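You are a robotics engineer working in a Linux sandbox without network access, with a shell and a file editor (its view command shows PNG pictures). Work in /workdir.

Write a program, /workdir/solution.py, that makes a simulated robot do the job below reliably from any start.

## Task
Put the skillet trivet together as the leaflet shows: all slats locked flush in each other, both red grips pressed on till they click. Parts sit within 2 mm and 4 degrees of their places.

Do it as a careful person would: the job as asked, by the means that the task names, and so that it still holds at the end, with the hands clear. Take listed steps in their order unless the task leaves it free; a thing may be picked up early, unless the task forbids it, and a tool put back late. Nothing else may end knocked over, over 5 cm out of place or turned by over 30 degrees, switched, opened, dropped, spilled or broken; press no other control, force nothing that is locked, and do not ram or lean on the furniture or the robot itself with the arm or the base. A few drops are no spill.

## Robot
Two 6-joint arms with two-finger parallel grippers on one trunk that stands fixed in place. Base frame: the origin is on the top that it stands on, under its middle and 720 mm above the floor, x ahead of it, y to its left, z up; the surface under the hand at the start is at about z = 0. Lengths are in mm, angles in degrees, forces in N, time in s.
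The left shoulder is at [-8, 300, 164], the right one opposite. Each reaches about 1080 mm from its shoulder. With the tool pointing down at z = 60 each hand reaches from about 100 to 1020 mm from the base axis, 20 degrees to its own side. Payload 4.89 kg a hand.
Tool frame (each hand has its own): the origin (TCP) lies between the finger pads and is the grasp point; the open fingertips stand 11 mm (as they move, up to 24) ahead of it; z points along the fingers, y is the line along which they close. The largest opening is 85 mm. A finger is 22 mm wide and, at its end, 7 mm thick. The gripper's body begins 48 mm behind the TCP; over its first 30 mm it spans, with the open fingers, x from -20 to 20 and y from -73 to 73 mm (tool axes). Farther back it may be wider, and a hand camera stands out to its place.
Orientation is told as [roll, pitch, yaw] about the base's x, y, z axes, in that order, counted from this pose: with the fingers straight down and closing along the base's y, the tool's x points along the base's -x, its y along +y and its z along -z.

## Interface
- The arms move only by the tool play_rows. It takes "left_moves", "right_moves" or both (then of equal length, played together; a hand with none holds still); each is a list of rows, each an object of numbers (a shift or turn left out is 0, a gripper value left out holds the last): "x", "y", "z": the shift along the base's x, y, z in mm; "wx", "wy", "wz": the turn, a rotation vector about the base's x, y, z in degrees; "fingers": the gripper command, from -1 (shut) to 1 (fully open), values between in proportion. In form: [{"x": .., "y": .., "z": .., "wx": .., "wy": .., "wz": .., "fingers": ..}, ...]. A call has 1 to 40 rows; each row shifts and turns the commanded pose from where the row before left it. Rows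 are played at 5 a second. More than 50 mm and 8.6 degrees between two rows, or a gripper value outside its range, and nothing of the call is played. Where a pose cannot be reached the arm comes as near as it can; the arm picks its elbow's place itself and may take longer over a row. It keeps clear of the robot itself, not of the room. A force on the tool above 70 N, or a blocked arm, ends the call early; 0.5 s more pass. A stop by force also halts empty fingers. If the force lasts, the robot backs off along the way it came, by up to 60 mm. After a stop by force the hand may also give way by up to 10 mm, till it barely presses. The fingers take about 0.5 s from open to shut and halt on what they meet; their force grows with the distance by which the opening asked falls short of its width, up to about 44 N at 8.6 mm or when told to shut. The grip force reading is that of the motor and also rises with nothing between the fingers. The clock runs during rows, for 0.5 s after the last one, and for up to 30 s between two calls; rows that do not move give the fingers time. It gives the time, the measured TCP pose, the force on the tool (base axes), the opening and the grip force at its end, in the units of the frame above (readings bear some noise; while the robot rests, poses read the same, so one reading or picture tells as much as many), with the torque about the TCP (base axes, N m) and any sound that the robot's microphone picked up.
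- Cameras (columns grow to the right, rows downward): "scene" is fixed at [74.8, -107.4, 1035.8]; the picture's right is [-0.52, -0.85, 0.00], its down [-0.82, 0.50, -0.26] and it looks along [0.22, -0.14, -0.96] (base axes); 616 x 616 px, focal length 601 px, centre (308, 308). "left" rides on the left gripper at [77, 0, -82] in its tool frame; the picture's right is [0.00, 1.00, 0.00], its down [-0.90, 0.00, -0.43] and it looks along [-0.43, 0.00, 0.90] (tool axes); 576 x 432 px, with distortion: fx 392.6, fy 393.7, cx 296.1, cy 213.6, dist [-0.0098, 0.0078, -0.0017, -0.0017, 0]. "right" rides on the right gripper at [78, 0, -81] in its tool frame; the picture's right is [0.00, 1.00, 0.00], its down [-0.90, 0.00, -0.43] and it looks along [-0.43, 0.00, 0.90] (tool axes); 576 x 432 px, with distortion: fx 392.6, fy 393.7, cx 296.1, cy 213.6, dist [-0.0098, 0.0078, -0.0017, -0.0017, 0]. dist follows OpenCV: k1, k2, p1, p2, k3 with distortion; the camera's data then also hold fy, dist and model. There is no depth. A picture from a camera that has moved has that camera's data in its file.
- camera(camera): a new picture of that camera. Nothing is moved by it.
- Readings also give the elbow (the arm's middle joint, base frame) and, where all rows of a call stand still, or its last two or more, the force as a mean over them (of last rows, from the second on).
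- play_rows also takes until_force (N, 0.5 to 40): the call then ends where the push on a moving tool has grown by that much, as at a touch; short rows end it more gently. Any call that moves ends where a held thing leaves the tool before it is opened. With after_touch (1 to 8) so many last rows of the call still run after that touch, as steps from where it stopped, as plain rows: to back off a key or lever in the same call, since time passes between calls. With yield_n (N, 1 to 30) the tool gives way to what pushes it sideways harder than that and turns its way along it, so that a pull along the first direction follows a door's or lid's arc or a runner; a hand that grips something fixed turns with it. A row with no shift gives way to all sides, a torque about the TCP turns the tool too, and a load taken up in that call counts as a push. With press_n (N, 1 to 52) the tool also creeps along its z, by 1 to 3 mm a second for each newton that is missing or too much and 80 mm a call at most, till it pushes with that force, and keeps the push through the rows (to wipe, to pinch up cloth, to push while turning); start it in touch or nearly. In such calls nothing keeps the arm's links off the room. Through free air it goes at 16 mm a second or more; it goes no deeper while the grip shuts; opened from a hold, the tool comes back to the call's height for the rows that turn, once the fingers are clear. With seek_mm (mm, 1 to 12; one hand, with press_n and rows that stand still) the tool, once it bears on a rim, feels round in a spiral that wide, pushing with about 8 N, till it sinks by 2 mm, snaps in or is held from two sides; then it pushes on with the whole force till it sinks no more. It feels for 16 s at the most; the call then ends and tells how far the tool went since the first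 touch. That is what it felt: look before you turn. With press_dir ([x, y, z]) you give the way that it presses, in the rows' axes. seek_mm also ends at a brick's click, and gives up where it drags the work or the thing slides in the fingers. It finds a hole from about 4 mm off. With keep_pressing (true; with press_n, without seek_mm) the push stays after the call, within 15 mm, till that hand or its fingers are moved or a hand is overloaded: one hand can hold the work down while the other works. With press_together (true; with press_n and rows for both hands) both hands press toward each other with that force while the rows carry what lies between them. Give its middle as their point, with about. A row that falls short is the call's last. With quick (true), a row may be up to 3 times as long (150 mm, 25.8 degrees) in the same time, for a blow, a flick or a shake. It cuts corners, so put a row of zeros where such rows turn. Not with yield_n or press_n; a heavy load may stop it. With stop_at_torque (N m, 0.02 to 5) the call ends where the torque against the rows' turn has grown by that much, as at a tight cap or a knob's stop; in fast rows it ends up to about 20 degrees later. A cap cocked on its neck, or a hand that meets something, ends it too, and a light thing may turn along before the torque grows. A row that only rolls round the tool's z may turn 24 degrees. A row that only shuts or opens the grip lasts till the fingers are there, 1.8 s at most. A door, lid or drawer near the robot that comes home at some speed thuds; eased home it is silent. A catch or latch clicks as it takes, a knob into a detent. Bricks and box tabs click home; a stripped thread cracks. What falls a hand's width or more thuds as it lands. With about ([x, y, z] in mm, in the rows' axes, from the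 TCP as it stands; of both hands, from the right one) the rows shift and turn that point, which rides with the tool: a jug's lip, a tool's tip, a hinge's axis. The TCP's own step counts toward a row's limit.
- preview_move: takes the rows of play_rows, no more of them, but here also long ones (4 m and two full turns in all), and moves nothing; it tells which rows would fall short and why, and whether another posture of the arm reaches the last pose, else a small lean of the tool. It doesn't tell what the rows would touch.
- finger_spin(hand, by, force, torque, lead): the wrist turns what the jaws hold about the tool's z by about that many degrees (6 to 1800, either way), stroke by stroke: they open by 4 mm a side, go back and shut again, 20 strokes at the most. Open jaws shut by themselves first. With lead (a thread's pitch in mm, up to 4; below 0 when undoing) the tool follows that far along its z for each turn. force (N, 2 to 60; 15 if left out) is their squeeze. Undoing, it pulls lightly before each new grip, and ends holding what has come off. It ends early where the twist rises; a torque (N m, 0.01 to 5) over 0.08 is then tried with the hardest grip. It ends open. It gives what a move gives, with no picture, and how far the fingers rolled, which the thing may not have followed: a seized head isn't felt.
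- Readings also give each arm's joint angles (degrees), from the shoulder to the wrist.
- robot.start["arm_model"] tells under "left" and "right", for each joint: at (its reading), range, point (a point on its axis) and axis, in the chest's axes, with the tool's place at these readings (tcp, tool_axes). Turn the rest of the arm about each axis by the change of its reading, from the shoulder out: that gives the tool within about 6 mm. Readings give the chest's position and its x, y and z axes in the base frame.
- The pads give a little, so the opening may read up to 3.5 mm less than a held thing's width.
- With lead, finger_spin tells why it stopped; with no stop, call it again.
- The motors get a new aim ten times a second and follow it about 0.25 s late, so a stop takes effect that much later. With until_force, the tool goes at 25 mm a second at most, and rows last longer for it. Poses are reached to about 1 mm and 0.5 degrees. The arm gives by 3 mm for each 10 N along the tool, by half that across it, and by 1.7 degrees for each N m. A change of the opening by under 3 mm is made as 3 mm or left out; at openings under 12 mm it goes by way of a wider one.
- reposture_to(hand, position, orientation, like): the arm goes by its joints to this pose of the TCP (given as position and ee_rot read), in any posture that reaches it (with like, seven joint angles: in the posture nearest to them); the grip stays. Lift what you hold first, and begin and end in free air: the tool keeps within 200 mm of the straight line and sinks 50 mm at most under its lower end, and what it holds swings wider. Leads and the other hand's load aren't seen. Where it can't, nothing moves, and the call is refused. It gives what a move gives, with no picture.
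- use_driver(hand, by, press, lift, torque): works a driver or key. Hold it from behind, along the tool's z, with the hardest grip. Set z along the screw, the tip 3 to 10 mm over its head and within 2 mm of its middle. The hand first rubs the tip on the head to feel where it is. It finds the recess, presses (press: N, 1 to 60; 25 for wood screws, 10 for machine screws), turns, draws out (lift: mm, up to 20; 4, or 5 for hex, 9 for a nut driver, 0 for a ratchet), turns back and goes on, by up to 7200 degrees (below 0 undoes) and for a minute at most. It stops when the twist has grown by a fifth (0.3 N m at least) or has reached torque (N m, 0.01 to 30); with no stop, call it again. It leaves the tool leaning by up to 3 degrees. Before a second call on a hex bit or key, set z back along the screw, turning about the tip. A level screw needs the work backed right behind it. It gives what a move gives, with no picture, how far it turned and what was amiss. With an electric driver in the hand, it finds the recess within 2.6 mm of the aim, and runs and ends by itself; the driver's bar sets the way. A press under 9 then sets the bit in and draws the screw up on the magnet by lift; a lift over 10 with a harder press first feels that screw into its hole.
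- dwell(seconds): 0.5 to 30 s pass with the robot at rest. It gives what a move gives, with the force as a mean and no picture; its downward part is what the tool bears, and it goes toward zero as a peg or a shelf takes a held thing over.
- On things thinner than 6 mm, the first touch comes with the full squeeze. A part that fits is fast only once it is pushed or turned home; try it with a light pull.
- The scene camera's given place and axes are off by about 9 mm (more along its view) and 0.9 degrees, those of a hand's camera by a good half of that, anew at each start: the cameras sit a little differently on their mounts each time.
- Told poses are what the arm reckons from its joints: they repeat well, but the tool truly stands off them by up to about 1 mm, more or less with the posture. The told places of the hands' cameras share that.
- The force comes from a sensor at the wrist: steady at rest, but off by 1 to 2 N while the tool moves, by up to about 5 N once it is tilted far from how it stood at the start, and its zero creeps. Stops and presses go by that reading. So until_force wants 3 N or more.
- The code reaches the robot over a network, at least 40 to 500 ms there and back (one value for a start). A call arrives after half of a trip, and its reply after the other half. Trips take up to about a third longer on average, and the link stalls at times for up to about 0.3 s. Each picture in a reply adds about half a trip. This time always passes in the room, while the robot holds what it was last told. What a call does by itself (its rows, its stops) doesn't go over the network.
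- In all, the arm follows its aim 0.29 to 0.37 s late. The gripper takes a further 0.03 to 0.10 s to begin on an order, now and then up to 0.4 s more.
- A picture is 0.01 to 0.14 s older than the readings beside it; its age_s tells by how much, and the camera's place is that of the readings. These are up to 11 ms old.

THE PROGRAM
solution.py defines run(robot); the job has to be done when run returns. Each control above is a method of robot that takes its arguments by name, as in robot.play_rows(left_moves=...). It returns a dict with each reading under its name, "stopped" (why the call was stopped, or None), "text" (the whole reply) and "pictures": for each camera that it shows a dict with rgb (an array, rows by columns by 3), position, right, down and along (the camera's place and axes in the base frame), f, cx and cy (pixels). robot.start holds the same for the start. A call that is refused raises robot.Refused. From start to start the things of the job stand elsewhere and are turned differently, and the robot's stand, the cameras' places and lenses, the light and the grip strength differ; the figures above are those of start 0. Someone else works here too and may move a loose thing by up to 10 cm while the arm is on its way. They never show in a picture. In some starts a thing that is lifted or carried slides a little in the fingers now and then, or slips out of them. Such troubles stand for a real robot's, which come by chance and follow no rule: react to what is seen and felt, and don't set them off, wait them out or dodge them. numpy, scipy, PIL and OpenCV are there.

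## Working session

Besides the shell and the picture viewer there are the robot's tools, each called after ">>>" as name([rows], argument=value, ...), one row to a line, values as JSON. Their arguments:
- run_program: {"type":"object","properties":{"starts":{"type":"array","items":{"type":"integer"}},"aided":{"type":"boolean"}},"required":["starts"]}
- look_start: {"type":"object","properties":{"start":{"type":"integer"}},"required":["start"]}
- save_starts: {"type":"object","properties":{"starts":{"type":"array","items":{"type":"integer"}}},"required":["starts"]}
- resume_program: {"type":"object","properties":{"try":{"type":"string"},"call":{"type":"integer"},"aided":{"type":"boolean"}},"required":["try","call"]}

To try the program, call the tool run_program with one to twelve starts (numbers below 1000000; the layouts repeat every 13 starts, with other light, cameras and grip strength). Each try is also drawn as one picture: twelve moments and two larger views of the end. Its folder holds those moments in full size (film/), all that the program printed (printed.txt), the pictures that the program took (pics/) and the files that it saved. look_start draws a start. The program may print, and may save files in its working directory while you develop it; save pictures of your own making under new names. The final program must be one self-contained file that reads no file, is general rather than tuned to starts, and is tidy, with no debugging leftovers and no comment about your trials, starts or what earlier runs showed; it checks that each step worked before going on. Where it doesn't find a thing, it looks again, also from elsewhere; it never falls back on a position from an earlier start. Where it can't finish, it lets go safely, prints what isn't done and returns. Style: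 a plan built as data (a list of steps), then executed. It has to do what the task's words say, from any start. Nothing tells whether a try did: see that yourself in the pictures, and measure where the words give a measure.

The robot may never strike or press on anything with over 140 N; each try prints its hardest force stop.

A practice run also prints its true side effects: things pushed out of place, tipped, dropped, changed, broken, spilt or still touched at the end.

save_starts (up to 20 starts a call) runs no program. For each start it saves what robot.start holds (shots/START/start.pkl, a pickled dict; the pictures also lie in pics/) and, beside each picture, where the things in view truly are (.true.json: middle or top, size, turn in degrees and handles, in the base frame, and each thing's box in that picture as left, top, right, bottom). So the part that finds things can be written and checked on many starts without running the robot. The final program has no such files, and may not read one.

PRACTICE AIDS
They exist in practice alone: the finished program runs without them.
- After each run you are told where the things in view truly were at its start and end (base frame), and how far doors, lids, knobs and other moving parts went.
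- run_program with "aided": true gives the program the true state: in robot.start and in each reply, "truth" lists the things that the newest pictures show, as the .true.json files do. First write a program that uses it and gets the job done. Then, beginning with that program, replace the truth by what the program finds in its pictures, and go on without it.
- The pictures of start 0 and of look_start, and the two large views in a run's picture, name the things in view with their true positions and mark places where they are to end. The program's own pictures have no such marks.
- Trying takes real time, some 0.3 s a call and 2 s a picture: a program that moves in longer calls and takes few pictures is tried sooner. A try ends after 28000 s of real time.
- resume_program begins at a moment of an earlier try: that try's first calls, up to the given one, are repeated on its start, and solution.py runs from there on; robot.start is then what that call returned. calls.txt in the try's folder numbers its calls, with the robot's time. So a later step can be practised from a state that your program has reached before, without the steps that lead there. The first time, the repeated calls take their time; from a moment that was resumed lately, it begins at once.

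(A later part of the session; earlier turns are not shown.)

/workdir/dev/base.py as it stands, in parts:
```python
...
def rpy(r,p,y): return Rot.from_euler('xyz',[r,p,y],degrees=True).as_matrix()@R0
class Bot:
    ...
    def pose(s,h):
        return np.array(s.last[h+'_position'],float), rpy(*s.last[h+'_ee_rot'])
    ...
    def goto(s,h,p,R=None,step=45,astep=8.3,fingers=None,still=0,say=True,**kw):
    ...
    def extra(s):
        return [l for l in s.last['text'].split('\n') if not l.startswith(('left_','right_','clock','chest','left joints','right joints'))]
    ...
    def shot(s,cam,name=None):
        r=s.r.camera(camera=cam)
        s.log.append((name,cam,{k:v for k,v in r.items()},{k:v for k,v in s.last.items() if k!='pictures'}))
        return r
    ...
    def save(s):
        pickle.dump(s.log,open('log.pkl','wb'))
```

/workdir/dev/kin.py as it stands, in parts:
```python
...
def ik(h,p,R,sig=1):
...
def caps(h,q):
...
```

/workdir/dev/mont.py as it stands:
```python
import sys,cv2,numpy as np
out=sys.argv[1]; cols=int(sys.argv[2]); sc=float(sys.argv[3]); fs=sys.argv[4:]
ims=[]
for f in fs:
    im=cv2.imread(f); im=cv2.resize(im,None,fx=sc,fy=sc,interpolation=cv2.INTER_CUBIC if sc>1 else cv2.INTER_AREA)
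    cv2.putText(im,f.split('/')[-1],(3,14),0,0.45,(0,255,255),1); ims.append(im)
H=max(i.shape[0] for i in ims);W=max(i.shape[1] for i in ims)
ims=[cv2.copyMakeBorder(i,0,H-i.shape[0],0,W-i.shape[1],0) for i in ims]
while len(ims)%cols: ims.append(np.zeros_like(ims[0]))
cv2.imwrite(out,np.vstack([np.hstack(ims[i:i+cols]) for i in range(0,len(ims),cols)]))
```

View /workdir/pics/a.png

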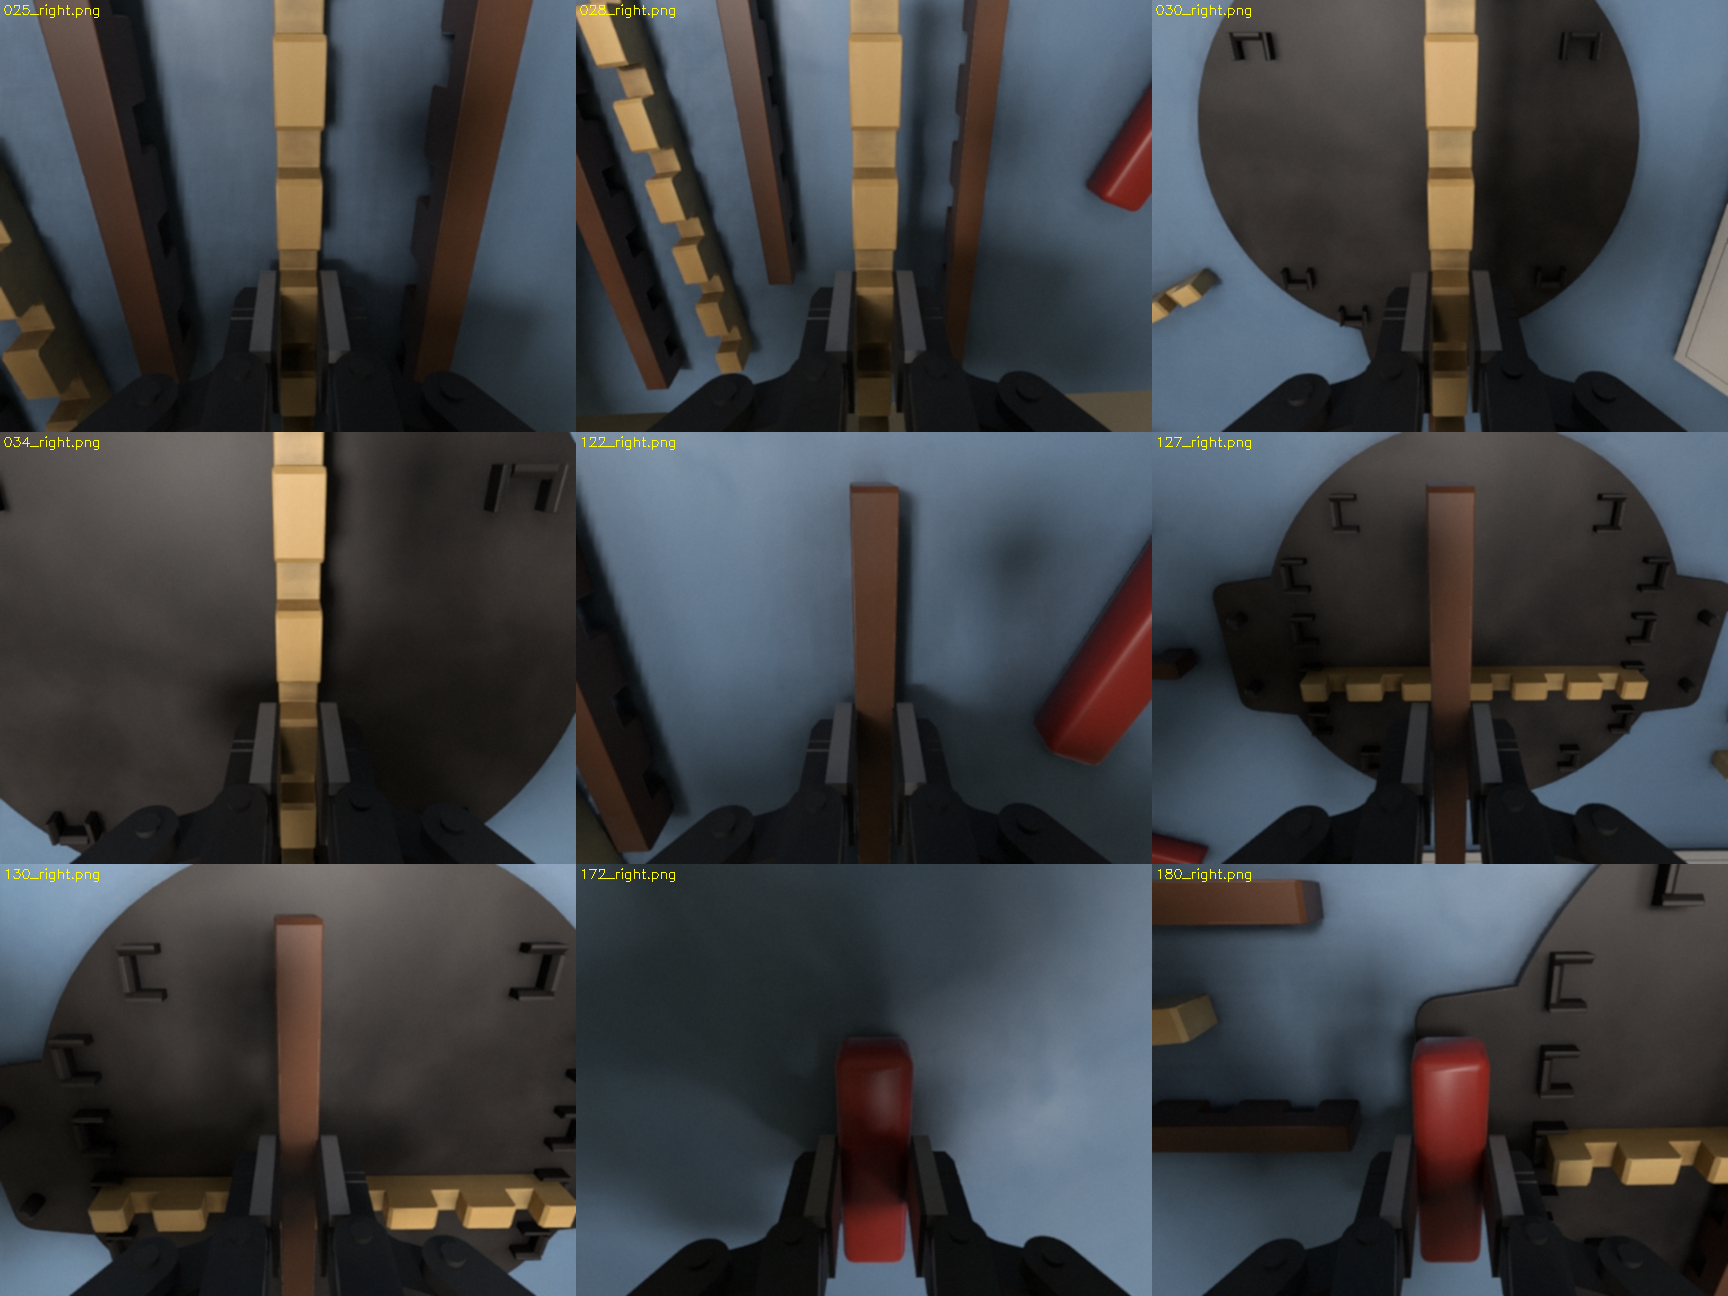

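```bash
cd /workdir; ls runs/006_start4/film; cat > /tmp/t.py <<'EOF'
exec(open('/workdir/dev/base.py').read()); exec(open('/workdir/dev/kin.py').read())
q=ik('right',np.array([251.3,-198.3,83.7]),rpy(0,0,-85)); print(q)
for k,v in caps('right',q).items():
    if k in('elbow','fore','upper'): print(k,v)
for i in range(13):
    s=pickle.load(open(f'shots/{i}/start.pkl','rb')); print(i,s['right_elbow'],s['right_position'],s['right_joint angles'][0])
EOF
python3 /tmp/t.py; python3 dev/mont.py pics/a.png 3 1 runs/006_start4/film/0[2-5]*.png runs/006_start4/pics/028_right.png shots/4/pics/000_right.png
```

```text
00_0s.png
01_18s.png
02_41s.png
03_60s.png
04_77s.png
05_100s.png
06_119s.png
07_148s.png
08_176s.png
09_208s.png
10_258s.png
11_278s.png
[ 21.98 -21.21 147.95 126.75  90.   106.98]
upper (array([   8.36, -292.03,  164.  ]), array([-125.83, -346.18,  536.91]), 50)
elbow (array([ -92.68, -452.5 ,  560.22]), array([-137.59, -341.22,  560.22]), 55)
fore (array([ -77.76, -468.05,  554.23]), array([ 206.09, -353.49,  325.7 ]), 38)
0 [-76.0, -342.2, 559.0] [417.5, -453.6, 277.1] -27.2
1 [44.9, -345.8, 582.0] [309.8, -772.4, 267.4] -72.8
2 [35.9, -402.0, 588.1] [530.3, -479.0, 267.6] -23.6
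3 [45.9, -346.9, 583.0] [308.5, -782.0, 338.6] -73.4
4 [-4.9, -414.0, 583.9] [484.0, -282.6, 300.4] 0.5
5 [-82.0, -297.0, 546.0] [380.9, -505.4, 338.6] -38.7
6 [-107.9, -301.0, 536.0] [372.2, -464.6, 273.4] -33.3
7 [-42.1, -379.1, 573.9] [457.6, -410.2, 258.4] -18.2
8 [64.0, -300.9, 572.0] [204.7, -788.4, 312.0] -88.4
9 [46.8, -355.0, 583.8] [314.8, -787.2, 324.7] -72.9
10 [76.0, -414.8, 589.1] [578.7, -350.5, 314.2] -7.2
11 [31.1, -396.9, 587.0] [527.2, -506.9, 339.1] -26.9
12 [-12.0, -394.1, 581.9] [494.8, -395.1, 307.3] -14.6
```

View /workdir/pics/a.png

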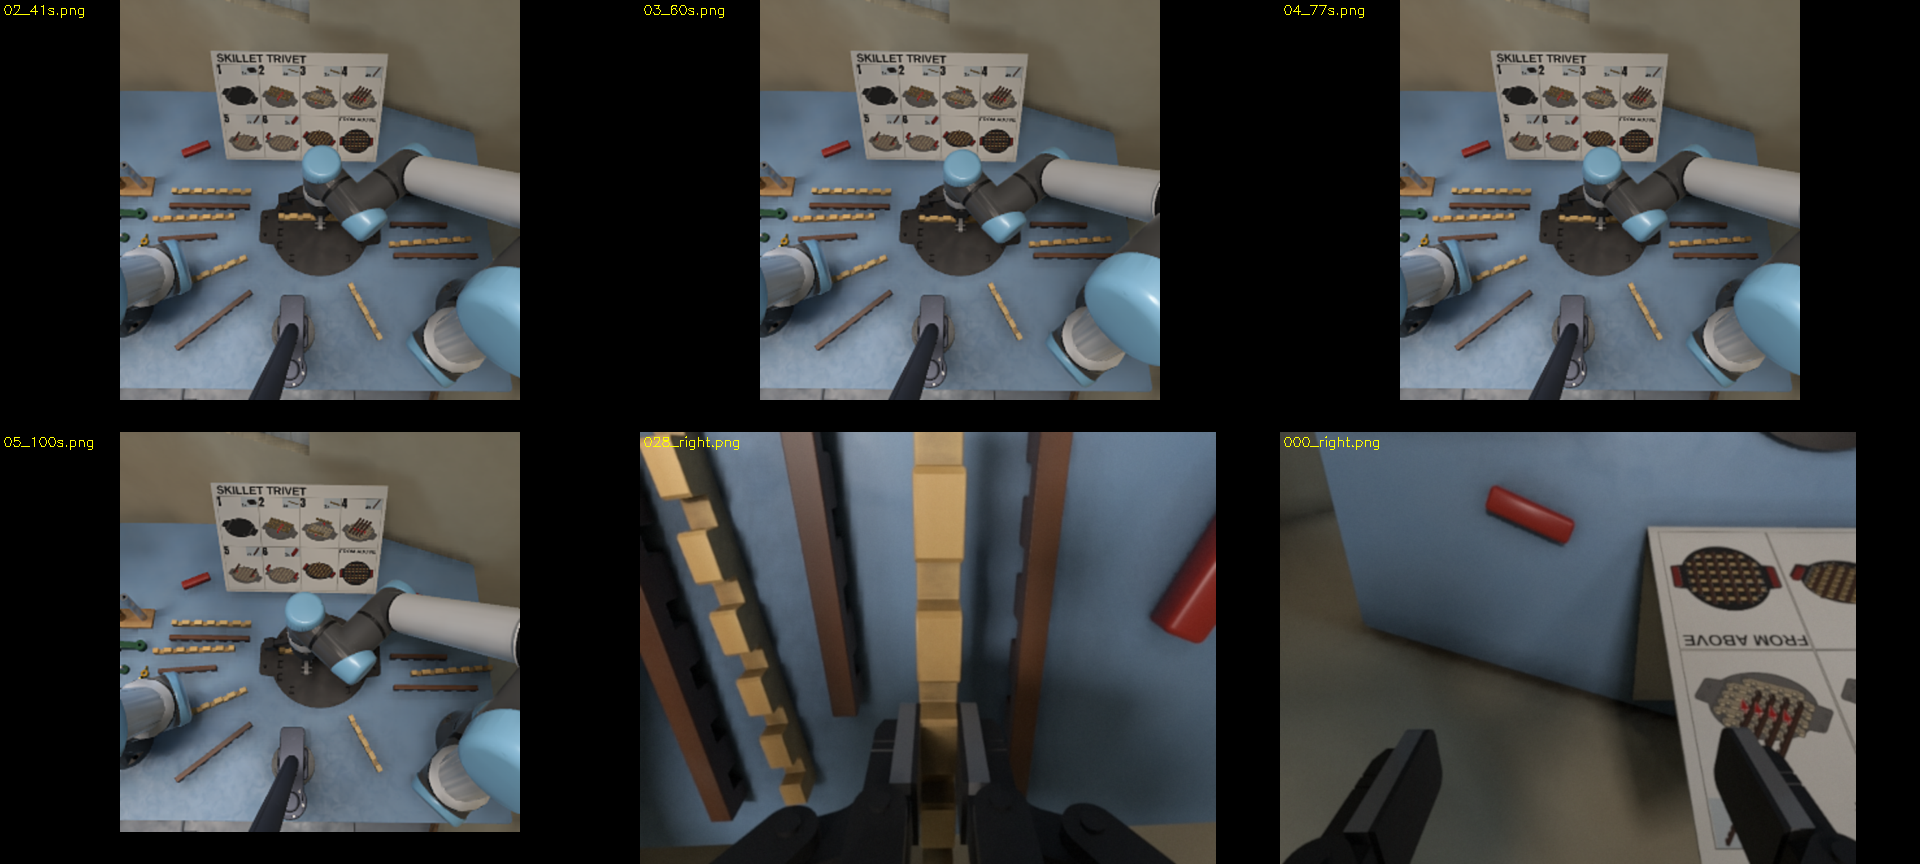

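```bash
cd /workdir
cat > dev/e5.py <<'EOF'
def run(robot):
    sys.stdout=open('log.txt','w',buffering=1)
    b=Bot(robot)
    P=[t for t in robot.start['truth'] if 'plate' in t['name']][0]['centre']
    def go(h,p,yaw,shot=True):
        p0,R=b.cmd[h]; y0=b.last[h+'_ee_rot'][2]; n=int(max(1,np.ceil(abs(yaw-y0)/8.4),np.ceil(np.linalg.norm(p-p0)/48)))
        b.last=robot.play_rows(**{h+'_moves':[dict(zip('xyz',map(float,(p-p0)/n)),wz=(yaw-y0)/n) for _ in range(n)]+[{'x':0}]})
        b.cmd[h]=b.pose(h); print(h,p,yaw,b.last['stopped'],b.extra())
        if shot: b.shot(h,'survey')
    for h in('left','right'): b.goto(h,[*b.cmd[h][0][:2],340])
    go('left',np.array([380,P[1]+330,340.]),-90)
    go('left',np.array([380,P[1]+330,340.]),-160)
    go('left',np.array([380,P[1]+270,340.]),0)
    go('left',np.array([450,300,340.]),0,False)
    if P[1]<-200:
        go('right',np.array([330,-620,340.]),-170)
        go('right',np.array([390,-560,340.]),-90)
        go('right',np.array([450,-450,340.]),0)
    go('right',np.array([450,-300,340.]),-60)
    go('right',np.array([430,-280,340.]),-150)
    go('right',np.array([400,-150,340.]),-150)
    b.save()
EOF
cat dev/base.py dev/e5.py > solution.py
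```

```text
(no output)
```

>>> run_program(starts=[3,5,9,2,11,0], aided=true)

```text
start 3: the program ran to its end; ended at 35 s after 21 calls; force stops 0; side effects: none; picture: runs/007_start3/film.png
truly, at the start (base frame, mm): trivet plate middle [317.0, -310.0, 10.0], turned -90.0 degrees; short pale slat middle [110.0, -30.0, 11.0], turned -76.0 degrees; long pale slat middle [283.0, -604.0, 11.0], turned -90.0 degrees; long dark slat middle [226.0, -19.0, 11.0], turned -93.0 degrees; long pale slat middle [326.0, -16.0, 11.0], turned -90.0 degrees; long dark slat middle [240.0, -604.0, 11.0], turned -90.0 degrees; long pale slat middle [488.0, -626.0, 11.0], turned -64.0 degrees; long dark slat middle [101.0, -228.0, 11.0], turned -97.0 degrees; long pale slat middle [460.0, 4.0, 11.0], turned -168.0 degrees; long dark slat middle [392.0, -595.0, 11.0], turned -98.0 degrees; short pale slat middle [90.0, -673.0, 11.0], turned 176.0 degrees; short dark slat middle [187.0, -1.0, 11.0], turned -87.0 degrees; trivet grip middle [432.0, -85.0, 10.0], turned -1.0 degrees; trivet grip middle [325.0, -583.0, 10.0], turned 164.0 degrees; pillar middle [427.0, 170.0, 75.0], turned -90.0 degrees; leaflet middle [575.0, -268.0, 133.0], turned -91.0 degrees
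truly, at the end (base frame, mm): trivet plate middle [317.0, -310.0, 10.0], turned -90.0 degrees; short pale slat middle [110.0, -30.0, 11.0], turned -76.0 degrees; short dark slat middle [145.0, -550.0, 11.0], turned -107.0 degrees; long pale slat middle [283.0, -604.0, 11.0], turned -90.0 degrees; long dark slat middle [226.0, -19.0, 11.0], turned -93.0 degrees; long pale slat middle [326.0, -16.0, 11.0], turned -90.0 degrees; long dark slat middle [240.0, -604.0, 11.0], turned -90.0 degrees; long pale slat middle [488.0, -626.0, 11.0], turned -64.0 degrees; long dark slat middle [101.0, -228.0, 11.0], turned -97.0 degrees; long pale slat middle [460.0, 4.0, 11.0], turned -168.0 degrees; long dark slat middle [392.0, -595.0, 11.0], turned -98.0 degrees; short pale slat middle [90.0, -673.0, 11.0], turned 176.0 degrees; short dark slat middle [187.0, -1.0, 11.0], turned -87.0 degrees; trivet grip middle [432.0, -85.0, 10.0], turned -1.0 degrees; trivet grip middle [325.0, -583.0, 10.0], turned 164.0 degrees; pillar middle [427.0, 290.0, 75.0], turned -90.0 degrees

start 5: the program ran to its end; ended at 45 s after 21 calls; force stops 0; side effects: none; picture: runs/007_start5/film.png
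truly, at the start (base frame, mm): trivet plate middle [346.0, -309.0, 10.0], turned -93.0 degrees; short pale slat middle [274.0, 30.0, 11.0], turned -100.0 degrees; long pale slat middle [306.0, -614.0, 11.0], turned -87.0 degrees; long dark slat middle [192.0, 3.0, 11.0], turned -97.0 degrees; long pale slat middle [327.0, -22.0, 11.0], turned -86.0 degrees; long dark slat middle [234.0, -632.0, 11.0], turned -93.0 degrees; long pale slat middle [369.0, -604.0, 11.0], turned -90.0 degrees; long dark slat middle [377.0, 8.0, 11.0], turned -94.0 degrees; long pale slat middle [412.0, -16.0, 11.0], turned -90.0 degrees; long dark slat middle [512.0, -650.0, 11.0], turned -159.0 degrees; short dark slat middle [33.0, -197.0, 11.0], turned 85.0 degrees; trivet grip middle [483.0, 75.0, 10.0], turned -15.0 degrees; trivet grip middle [435.0, -555.0, 10.0], turned 109.0 degrees; pillar middle [427.0, 170.0, 75.0], turned -90.0 degrees; spindle middle [427.0, 230.0, 58.0], turned -90.0 degrees; leaflet middle [615.0, -274.0, 133.0], turned -93.0 degrees
truly, at the end (base frame, mm): trivet plate middle [346.0, -309.0, 10.0], turned -93.0 degrees; short pale slat middle [274.0, 30.0, 11.0], turned -100.0 degrees; short dark slat middle [103.0, -601.0, 11.0], turned -137.0 degrees; long pale slat middle [306.0, -614.0, 11.0], turned -87.0 degrees; long dark slat middle [192.0, 3.0, 11.0], turned -97.0 degrees; long pale slat middle [327.0, -22.0, 11.0], turned -86.0 degrees; long dark slat middle [234.0, -632.0, 11.0], turned -93.0 degrees; long pale slat middle [369.0, -604.0, 11.0], turned -90.0 degrees; long dark slat middle [377.0, 8.0, 11.0], turned -94.0 degrees; long pale slat middle [412.0, -16.0, 11.0], turned -90.0 degrees; long dark slat middle [512.0, -650.0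, 11.0], turned -159.0 degrees; short pale slat middle [190.0, -583.0, 11.0], turned -93.0 degrees; short dark slat middle [33.0, -197.0, 11.0], turned 85.0 degrees; trivet grip middle [483.0, 75.0, 10.0], turned -15.0 degrees; trivet grip middle [435.0, -555.0, 10.0], turned 109.0 degrees; pillar middle [427.0, 290.0, 75.0], turned -90.0 degrees

start 9: the program ran to its end; ended at 37 s after 21 calls; force stops 0; side effects: none; picture: runs/007_start9/film.png
truly, at the start (base frame, mm): trivet plate middle [271.0, -359.0, 10.0], turned -90.0 degrees; short pale slat middle [201.0, -66.0, 11.0], turned -91.0 degrees; short dark slat middle [-25.0, -608.0, 11.0], turned 60.0 degrees; long pale slat middle [225.0, -658.0, 11.0], turned -92.0 degrees; long dark slat middle [147.0, -69.0, 11.0], turned -90.0 degrees; long pale slat middle [12.0, -212.0, 11.0], turned 93.0 degrees; long dark slat middle [167.0, -641.0, 11.0], turned -87.0 degrees; long pale slat middle [324.0, -641.0, 11.0], turned -93.0 degrees; long dark slat middle [110.0, -88.0, 11.0], turned 89.0 degrees; long pale slat middle [403.0, -4.0, 11.0], turned -174.0 degrees; long dark slat middle [383.0, -658.0, 11.0], turned -93.0 degrees; short pale slat middle [274.0, -618.0, 11.0], turned -101.0 degrees; short dark slat middle [263.0, -15.0, 11.0], turned -80.0 degrees; trivet grip middle [328.0, -108.0, 10.0], turned 170.0 degrees; trivet grip middle [501.0, -607.0, 10.0], turned 32.0 degrees; pillar middle [377.0, 120.0, 75.0], turned -90.0 degrees
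truly, at the end (base frame, mm): trivet plate middle [271.0, -359.0, 10.0], turned -90.0 degrees; short pale slat middle [201.0, -66.0, 11.0], turned -91.0 degrees; long pale slat middle [225.0, -658.0, 11.0], turned -92.0 degrees; long dark slat middle [147.0, -69.0, 11.0], turned -90.0 degrees; long pale slat middle [12.0, -212.0, 11.0], turned 93.0 degrees; long dark slat middle [167.0, -641.0, 11.0], turned -87.0 degrees; long pale slat middle [324.0, -641.0, 11.0], turned -93.0 degrees; long dark slat middle [110.0, -88.0, 11.0], turned 89.0 degrees; long pale slat middle [403.0, -4.0, 11.0], turned -174.0 degrees; long dark slat middle [383.0, -658.0, 11.0], turned -93.0 degrees; short pale slat middle [274.0, -618.0, 11.0], turned -101.0 degrees; short dark slat middle [263.0, -15.0, 11.0], turned -80.0 degrees; trivet grip middle [328.0, -108.0, 10.0], turned 170.0 degrees; trivet grip middle [501.0, -607.0, 10.0], turned 32.0 degrees; pillar middle [377.0, 240.0, 75.0], turned -90.0 degrees; spindle middle [377.0, 180.0, 58.0], turned -90.0 degrees

start 2: the program ran to its end; ended at 24 s after 15 calls; force stops 0; side effects: none; picture: runs/007_start2/film.png
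truly, at the start (base frame, mm): trivet plate middle [332.0, -107.0, 10.0], turned -93.0 degrees; short pale slat middle [230.0, 196.0, 11.0], turned -84.0 degrees; short dark slat middle [321.0, -450.0, 11.0], turned -89.0 degrees; long pale slat middle [274.0, -419.0, 11.0], turned -93.0 degrees; long dark slat middle [184.0, 183.0, 11.0], turned -87.0 degrees; long pale slat middle [90.0, 87.0, 11.0], turned -93.0 degrees; long dark slat middle [192.0, -432.0, 11.0], turned -81.0 degrees; long pale slat middle [369.0, -418.0, 11.0], turned -86.0 degrees; long dark slat middle [345.0, 182.0, 11.0], turned -73.0 degrees; long pale slat middle [412.0, 184.0, 11.0], turned -90.0 degrees; long dark slat middle [429.0, -394.0, 11.0], turned -84.0 degrees; short pale slat middle [58.0, -123.0, 11.0], turned -16.0 degrees; short dark slat middle [271.0, 202.0, 11.0], turned -86.0 degrees; trivet grip middle [512.0, 232.0, 10.0], turned 57.0 degrees; trivet grip middle [522.0, -419.0, 10.0], turned 59.0 degrees; leaflet middle [608.0, -103.0, 133.0], turned -95.0 degrees
truly, at the end (base frame, mm): trivet plate middle [332.0, -107.0, 10.0], turned -93.0 degrees; short pale slat middle [230.0, 196.0, 11.0], turned -84.0 degrees; short dark slat middle [321.0, -450.0, 11.0], turned -89.0 degrees; long pale slat middle [274.0, -419.0, 11.0], turned -93.0 degrees; long dark slat middle [184.0, 183.0, 11.0], turned -87.0 degrees; long pale slat middle [90.0, 87.0, 11.0], turned -93.0 degrees; long dark slat middle [192.0, -432.0, 11.0], turned -81.0 degrees; long pale slat middle [369.0, -418.0, 11.0], turned -86.0 degrees; long dark slat middle [345.0, 182.0, 11.0], turned -73.0 degrees; long pale slat middle [412.0, 184.0, 11.0], turned -90.0 degrees; long dark slat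 middle [429.0, -394.0, 11.0], turned -84.0 degrees; short pale slat middle [58.0, -123.0, 11.0], turned -16.0 degrees; short dark slat middle [271.0, 202.0, 11.0], turned -86.0 degrees; trivet grip middle [512.0, 232.0, 10.0], turned 57.0 degrees; trivet grip middle [522.0, -419.0, 10.0], turned 59.0 degrees; pillar middle [427.0, 370.0, 75.0], turned -90.0 degrees

start 11: the program ran to its end; ended at 22 s after 15 calls; force stops 0; side effects: none; picture: runs/007_start11/film.png
truly, at the start (base frame, mm): trivet plate middle [333.0, -120.0, 10.0], turned -88.0 degrees; short pale slat middle [139.0, 194.0, 11.0], turned -54.0 degrees; short dark slat middle [517.0, -431.0, 11.0], turned -97.0 degrees; long pale slat middle [337.0, -405.0, 11.0], turned 88.0 degrees; long dark slat middle [229.0, 171.0, 11.0], turned -86.0 degrees; long pale slat middle [325.0, 172.0, 11.0], turned -95.0 degrees; long dark slat middle [266.0, -420.0, 11.0], turned -100.0 degrees; long pale slat middle [370.0, -424.0, 11.0], turned -90.0 degrees; long dark slat middle [372.0, 217.0, 11.0], turned -89.0 degrees; long pale slat middle [411.0, 193.0, 11.0], turned -87.0 degrees; long dark slat middle [440.0, -423.0, 11.0], turned -86.0 degrees; short pale slat middle [199.0, -429.0, 11.0], turned -85.0 degrees; short dark slat middle [272.0, 218.0, 11.0], turned -89.0 degrees; trivet grip middle [450.0, 138.0, 10.0], turned -2.0 degrees; trivet grip middle [134.0, -219.0, 10.0], turned -45.0 degrees; leaflet middle [585.0, -87.0, 133.0], turned -90.0 degrees
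truly, at the end (base frame, mm): trivet plate middle [333.0, -120.0, 10.0], turned -88.0 degrees; short pale slat middle [139.0, 194.0, 11.0], turned -54.0 degrees; short dark slat middle [517.0, -431.0, 11.0], turned -97.0 degrees; long pale slat middle [337.0, -405.0, 11.0], turned 88.0 degrees; long dark slat middle [229.0, 171.0, 11.0], turned -86.0 degrees; long pale slat middle [325.0, 172.0, 11.0], turned -95.0 degrees; long dark slat middle [266.0, -420.0, 11.0], turned -100.0 degrees; long pale slat middle [370.0, -424.0, 11.0], turned -90.0 degrees; long dark slat middle [372.0, 217.0, 11.0], turned -89.0 degrees; long pale slat middle [411.0, 193.0, 11.0], turned -87.0 degrees; long dark slat middle [440.0, -423.0, 11.0], turned -86.0 degrees; short pale slat middle [199.0, -429.0, 11.0], turned -85.0 degrees; short dark slat middle [272.0, 218.0, 11.0], turned -89.0 degrees; trivet grip middle [450.0, 138.0, 10.0], turned -2.0 degrees; trivet grip middle [134.0, -219.0, 10.0], turned -45.0 degrees; pillar middle [427.0, 370.0, 75.0], turned -90.0 degrees

start 0: the program ran to its end; ended at 37 s after 21 calls; force stops 0; side effects: none; picture: runs/007_start0/film.png
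truly, at the start (base frame, mm): trivet plate middle [311.0, -295.0, 10.0], turned 11.0 degrees; short pale slat middle [154.0, 16.0, 11.0], turned -87.0 degrees; short dark slat middle [326.0, -604.0, 11.0], turned -90.0 degrees; long pale slat middle [280.0, -599.0, 11.0], turned -84.0 degrees; long dark slat middle [78.0, -157.0, 11.0], turned -100.0 degrees; long pale slat middle [325.0, -3.0, 11.0], turned -89.0 degrees; long dark slat middle [221.0, -625.0, 11.0], turned -83.0 degrees; long pale slat middle [362.0, -584.0, 11.0], turned -86.0 degrees; long dark slat middle [363.0, 2.0, 11.0], turned -91.0 degrees; long pale slat middle [414.0, -13.0, 11.0], turned -84.0 degrees; long dark slat middle [400.0, -609.0, 11.0], turned -90.0 degrees; short pale slat middle [69.0, -560.0, 11.0], turned -3.0 degrees; short dark slat middle [243.0, -15.0, 11.0], turned -105.0 degrees; trivet grip middle [559.0, 16.0, 10.0], turned 114.0 degrees; trivet grip middle [510.0, -589.0, 10.0], turned 180.0 degrees; leaflet middle [614.0, -273.0, 133.0], turned -92.0 degrees
truly, at the end (base frame, mm): trivet plate middle [311.0, -295.0, 10.0], turned 11.0 degrees; short pale slat middle [154.0, 16.0, 11.0], turned -87.0 degrees; short dark slat middle [326.0, -604.0, 11.0], turned -90.0 degrees; long pale slat middle [280.0, -599.0, 11.0], turned -84.0 degrees; long dark slat middle [78.0, -157.0, 11.0], turned -100.0 degrees; long pale slat middle [325.0, -3.0, 11.0], turned -89.0 degrees; long dark slat middle [221.0, -625.0, 11.0], turned -83.0 degrees; long pale slat middle [362.0, -584.0, 11.0], turned -86.0 degrees; long dark slat middle [363.0, 2.0, 11.0], turned -91.0 degrees; long pale slat middle [414.0, -13.0, 11.0], turned -84.0 degrees; long dark slat middle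 [400.0, -609.0, 11.0], turned -90.0 degrees; short pale slat middle [69.0, -560.0, 11.0], turned -3.0 degrees; short dark slat middle [243.0, -15.0, 11.0], turned -105.0 degrees; trivet grip middle [559.0, 16.0, 10.0], turned 114.0 degrees; pillar middle [427.0, 290.0, 75.0], turned -90.0 degrees; spindle middle [427.0, 230.0, 58.0], turned -90.0 degrees
```

```bash
cd /workdir; ls runs; grep -h -iE "stopped|lean" runs/*/log.txt | grep -v "touch\|224.21" | cut -c1-200 | head
```

```text
002_start1
003_start4
004_start4
005_start0
006_start4
007_start0
007_start11
007_start2
007_start3
007_start5
007_start9
```

```bash
cd /workdir
F3=($(ls runs/007_start3/pics/0*[^0]_{left,right}.png runs/007_start3/pics/0[1-9]0_{left,right}.png 2>/dev/null| sort)); echo ${#F3[@]}; F5=($(ls runs/007_start5/pics/*_{left,right}.png | grep -v 000_| sort)); F9=($(ls runs/007_start9/pics/*_{left,right}.png | grep -v 000_| sort)); F2=($(ls runs/007_start2/pics/*_{left,right}.png | grep -v 000_| sort)); F11=($(ls runs/007_start11/pics/*_{left,right}.png | grep -v 000_| sort));  python3 dev/mont.py pics/a.png 3 1 ${F3[0]} ${F3[1]} ${F3[3]} ${F5[3]} ${F9[3]} ${F9[8]} ${F2[1]} ${F2[4]} ${F11[3]}
```

```text
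9
```

View /workdir/pics/a.png

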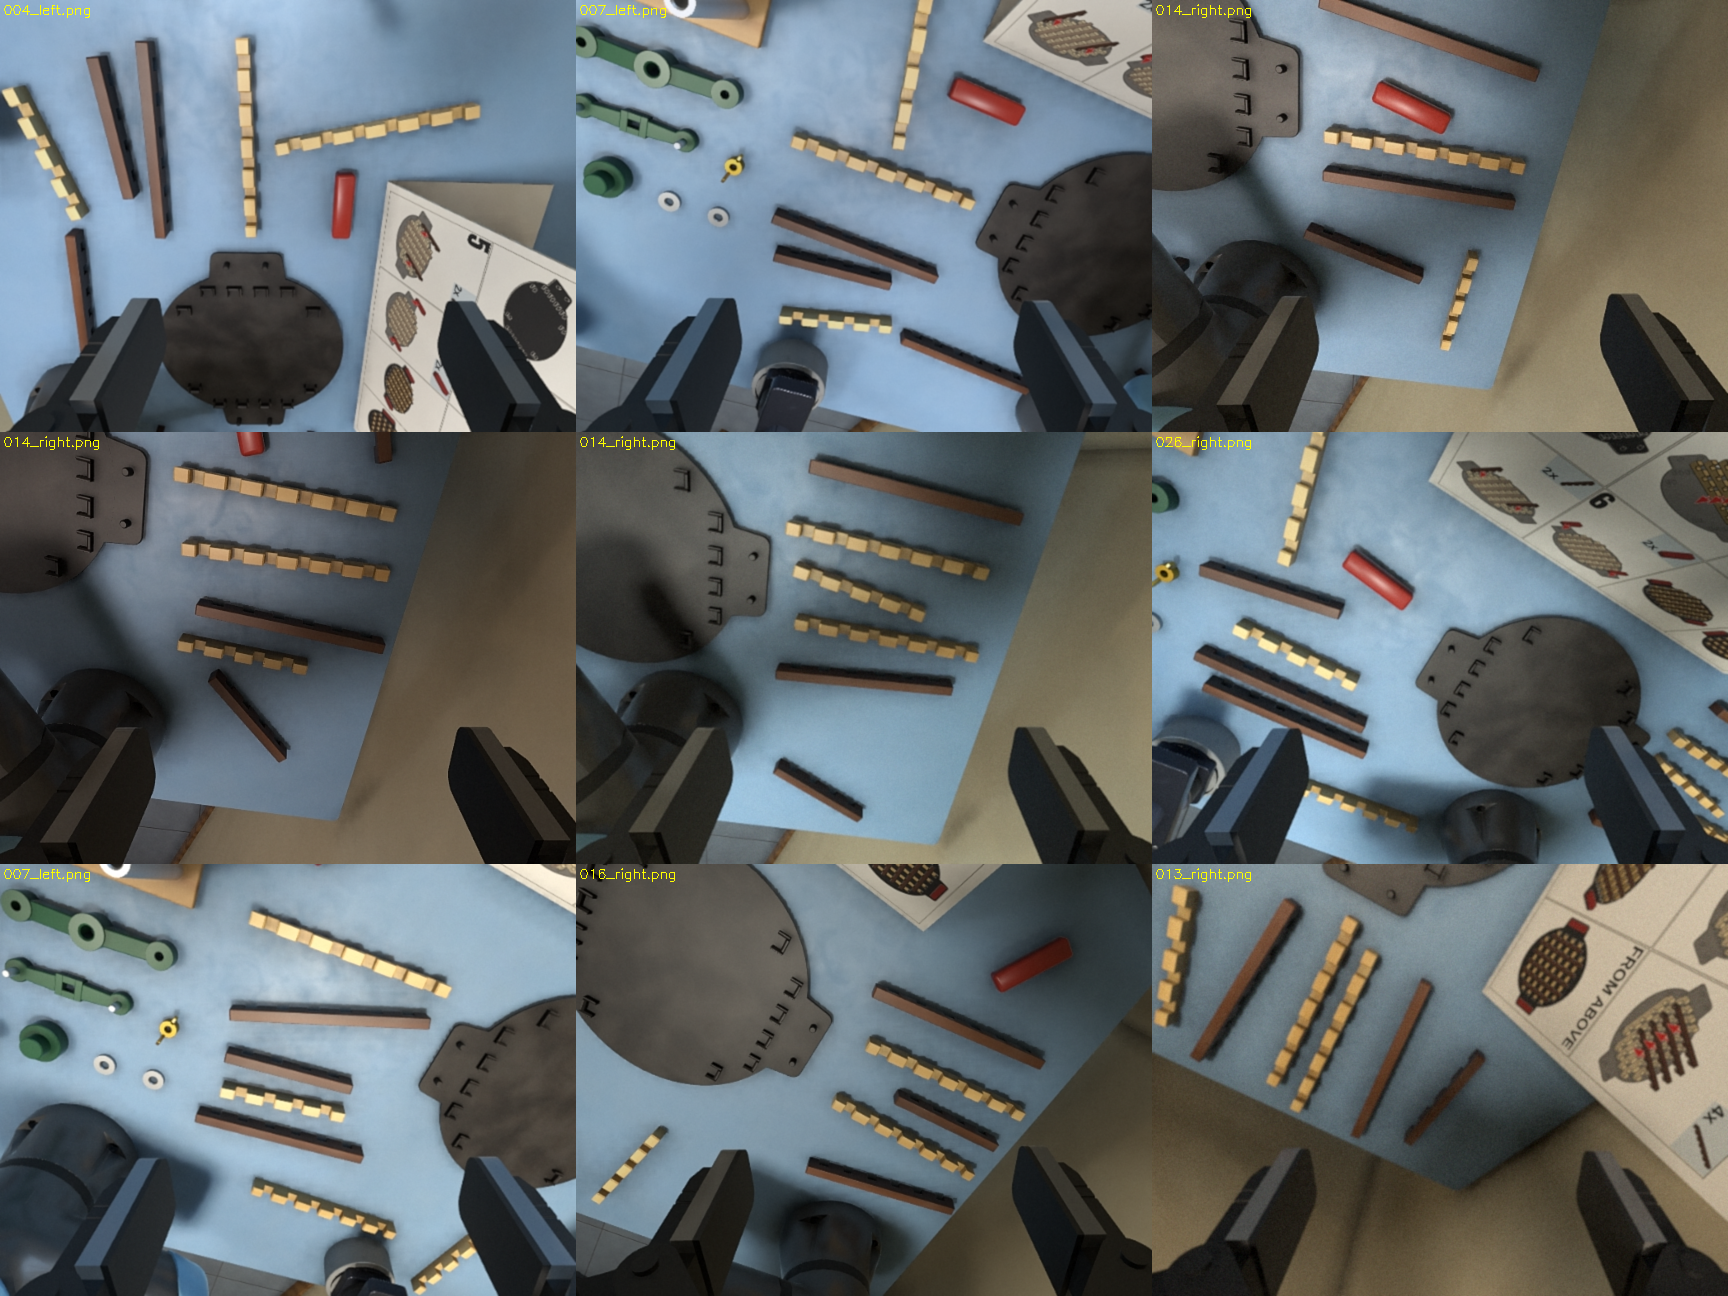

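```bash
cd /workdir; cat > /tmp/t.py <<'EOF'
import cv2,numpy as np,glob
fs=['runs/007_start3/pics/004_left.png','runs/007_start3/pics/014_right.png','runs/007_start5/pics/014_right.png','runs/007_start9/pics/014_right.png','runs/007_start2/pics/016_right.png','runs/007_start11/pics/013_right.png','runs/006_start4/pics/130_right.png','runs/006_start4/pics/172_right.png']
rows=[]
for f in fs:
    im=cv2.GaussianBlur(cv2.imread(f).astype('f4'),(0,0),1.); l=np.log(im+6)
    c1=l[...,0]-l[...,2]; c2=l[...,1]-l[...,2]
    H,_,_=np.histogram2d(c2.ravel(),c1.ravel(),bins=(216,288),range=((-1.4,.76),(-1.6,1.28)))
    Hc=cv2.applyColorMap((np.log1p(H)/np.log1p(H).max()*255).astype('u1'),cv2.COLORMAP_TURBO)
    for v in (-1,-.5,0,.5): cv2.line(Hc,(int((v+1.6)*100),0),(int((v+1.6)*100),216),(255,255,255),1); cv2.line(Hc,(0,int((v+1.4)*100)),(288,int((v+1.4)*100)),(255,255,255),1)
    a=cv2.applyColorMap(((c1+1)/2*255).clip(0,255).astype('u1'),cv2.COLORMAP_TURBO)
    b=cv2.applyColorMap(((c2-.55*c1+.4)/.8*255).clip(0,255).astype('u1'),cv2.COLORMAP_TURBO)
    rows.append(np.hstack([cv2.resize(a,(288,216)),cv2.resize(b,(288,216)),Hc]))
cv2.imwrite('pics/a.png',np.hstack([np.vstack(rows[:4]),np.vstack(rows[4:])]))
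EOF
python3 /tmp/t.py
```

```text
(no output)
```

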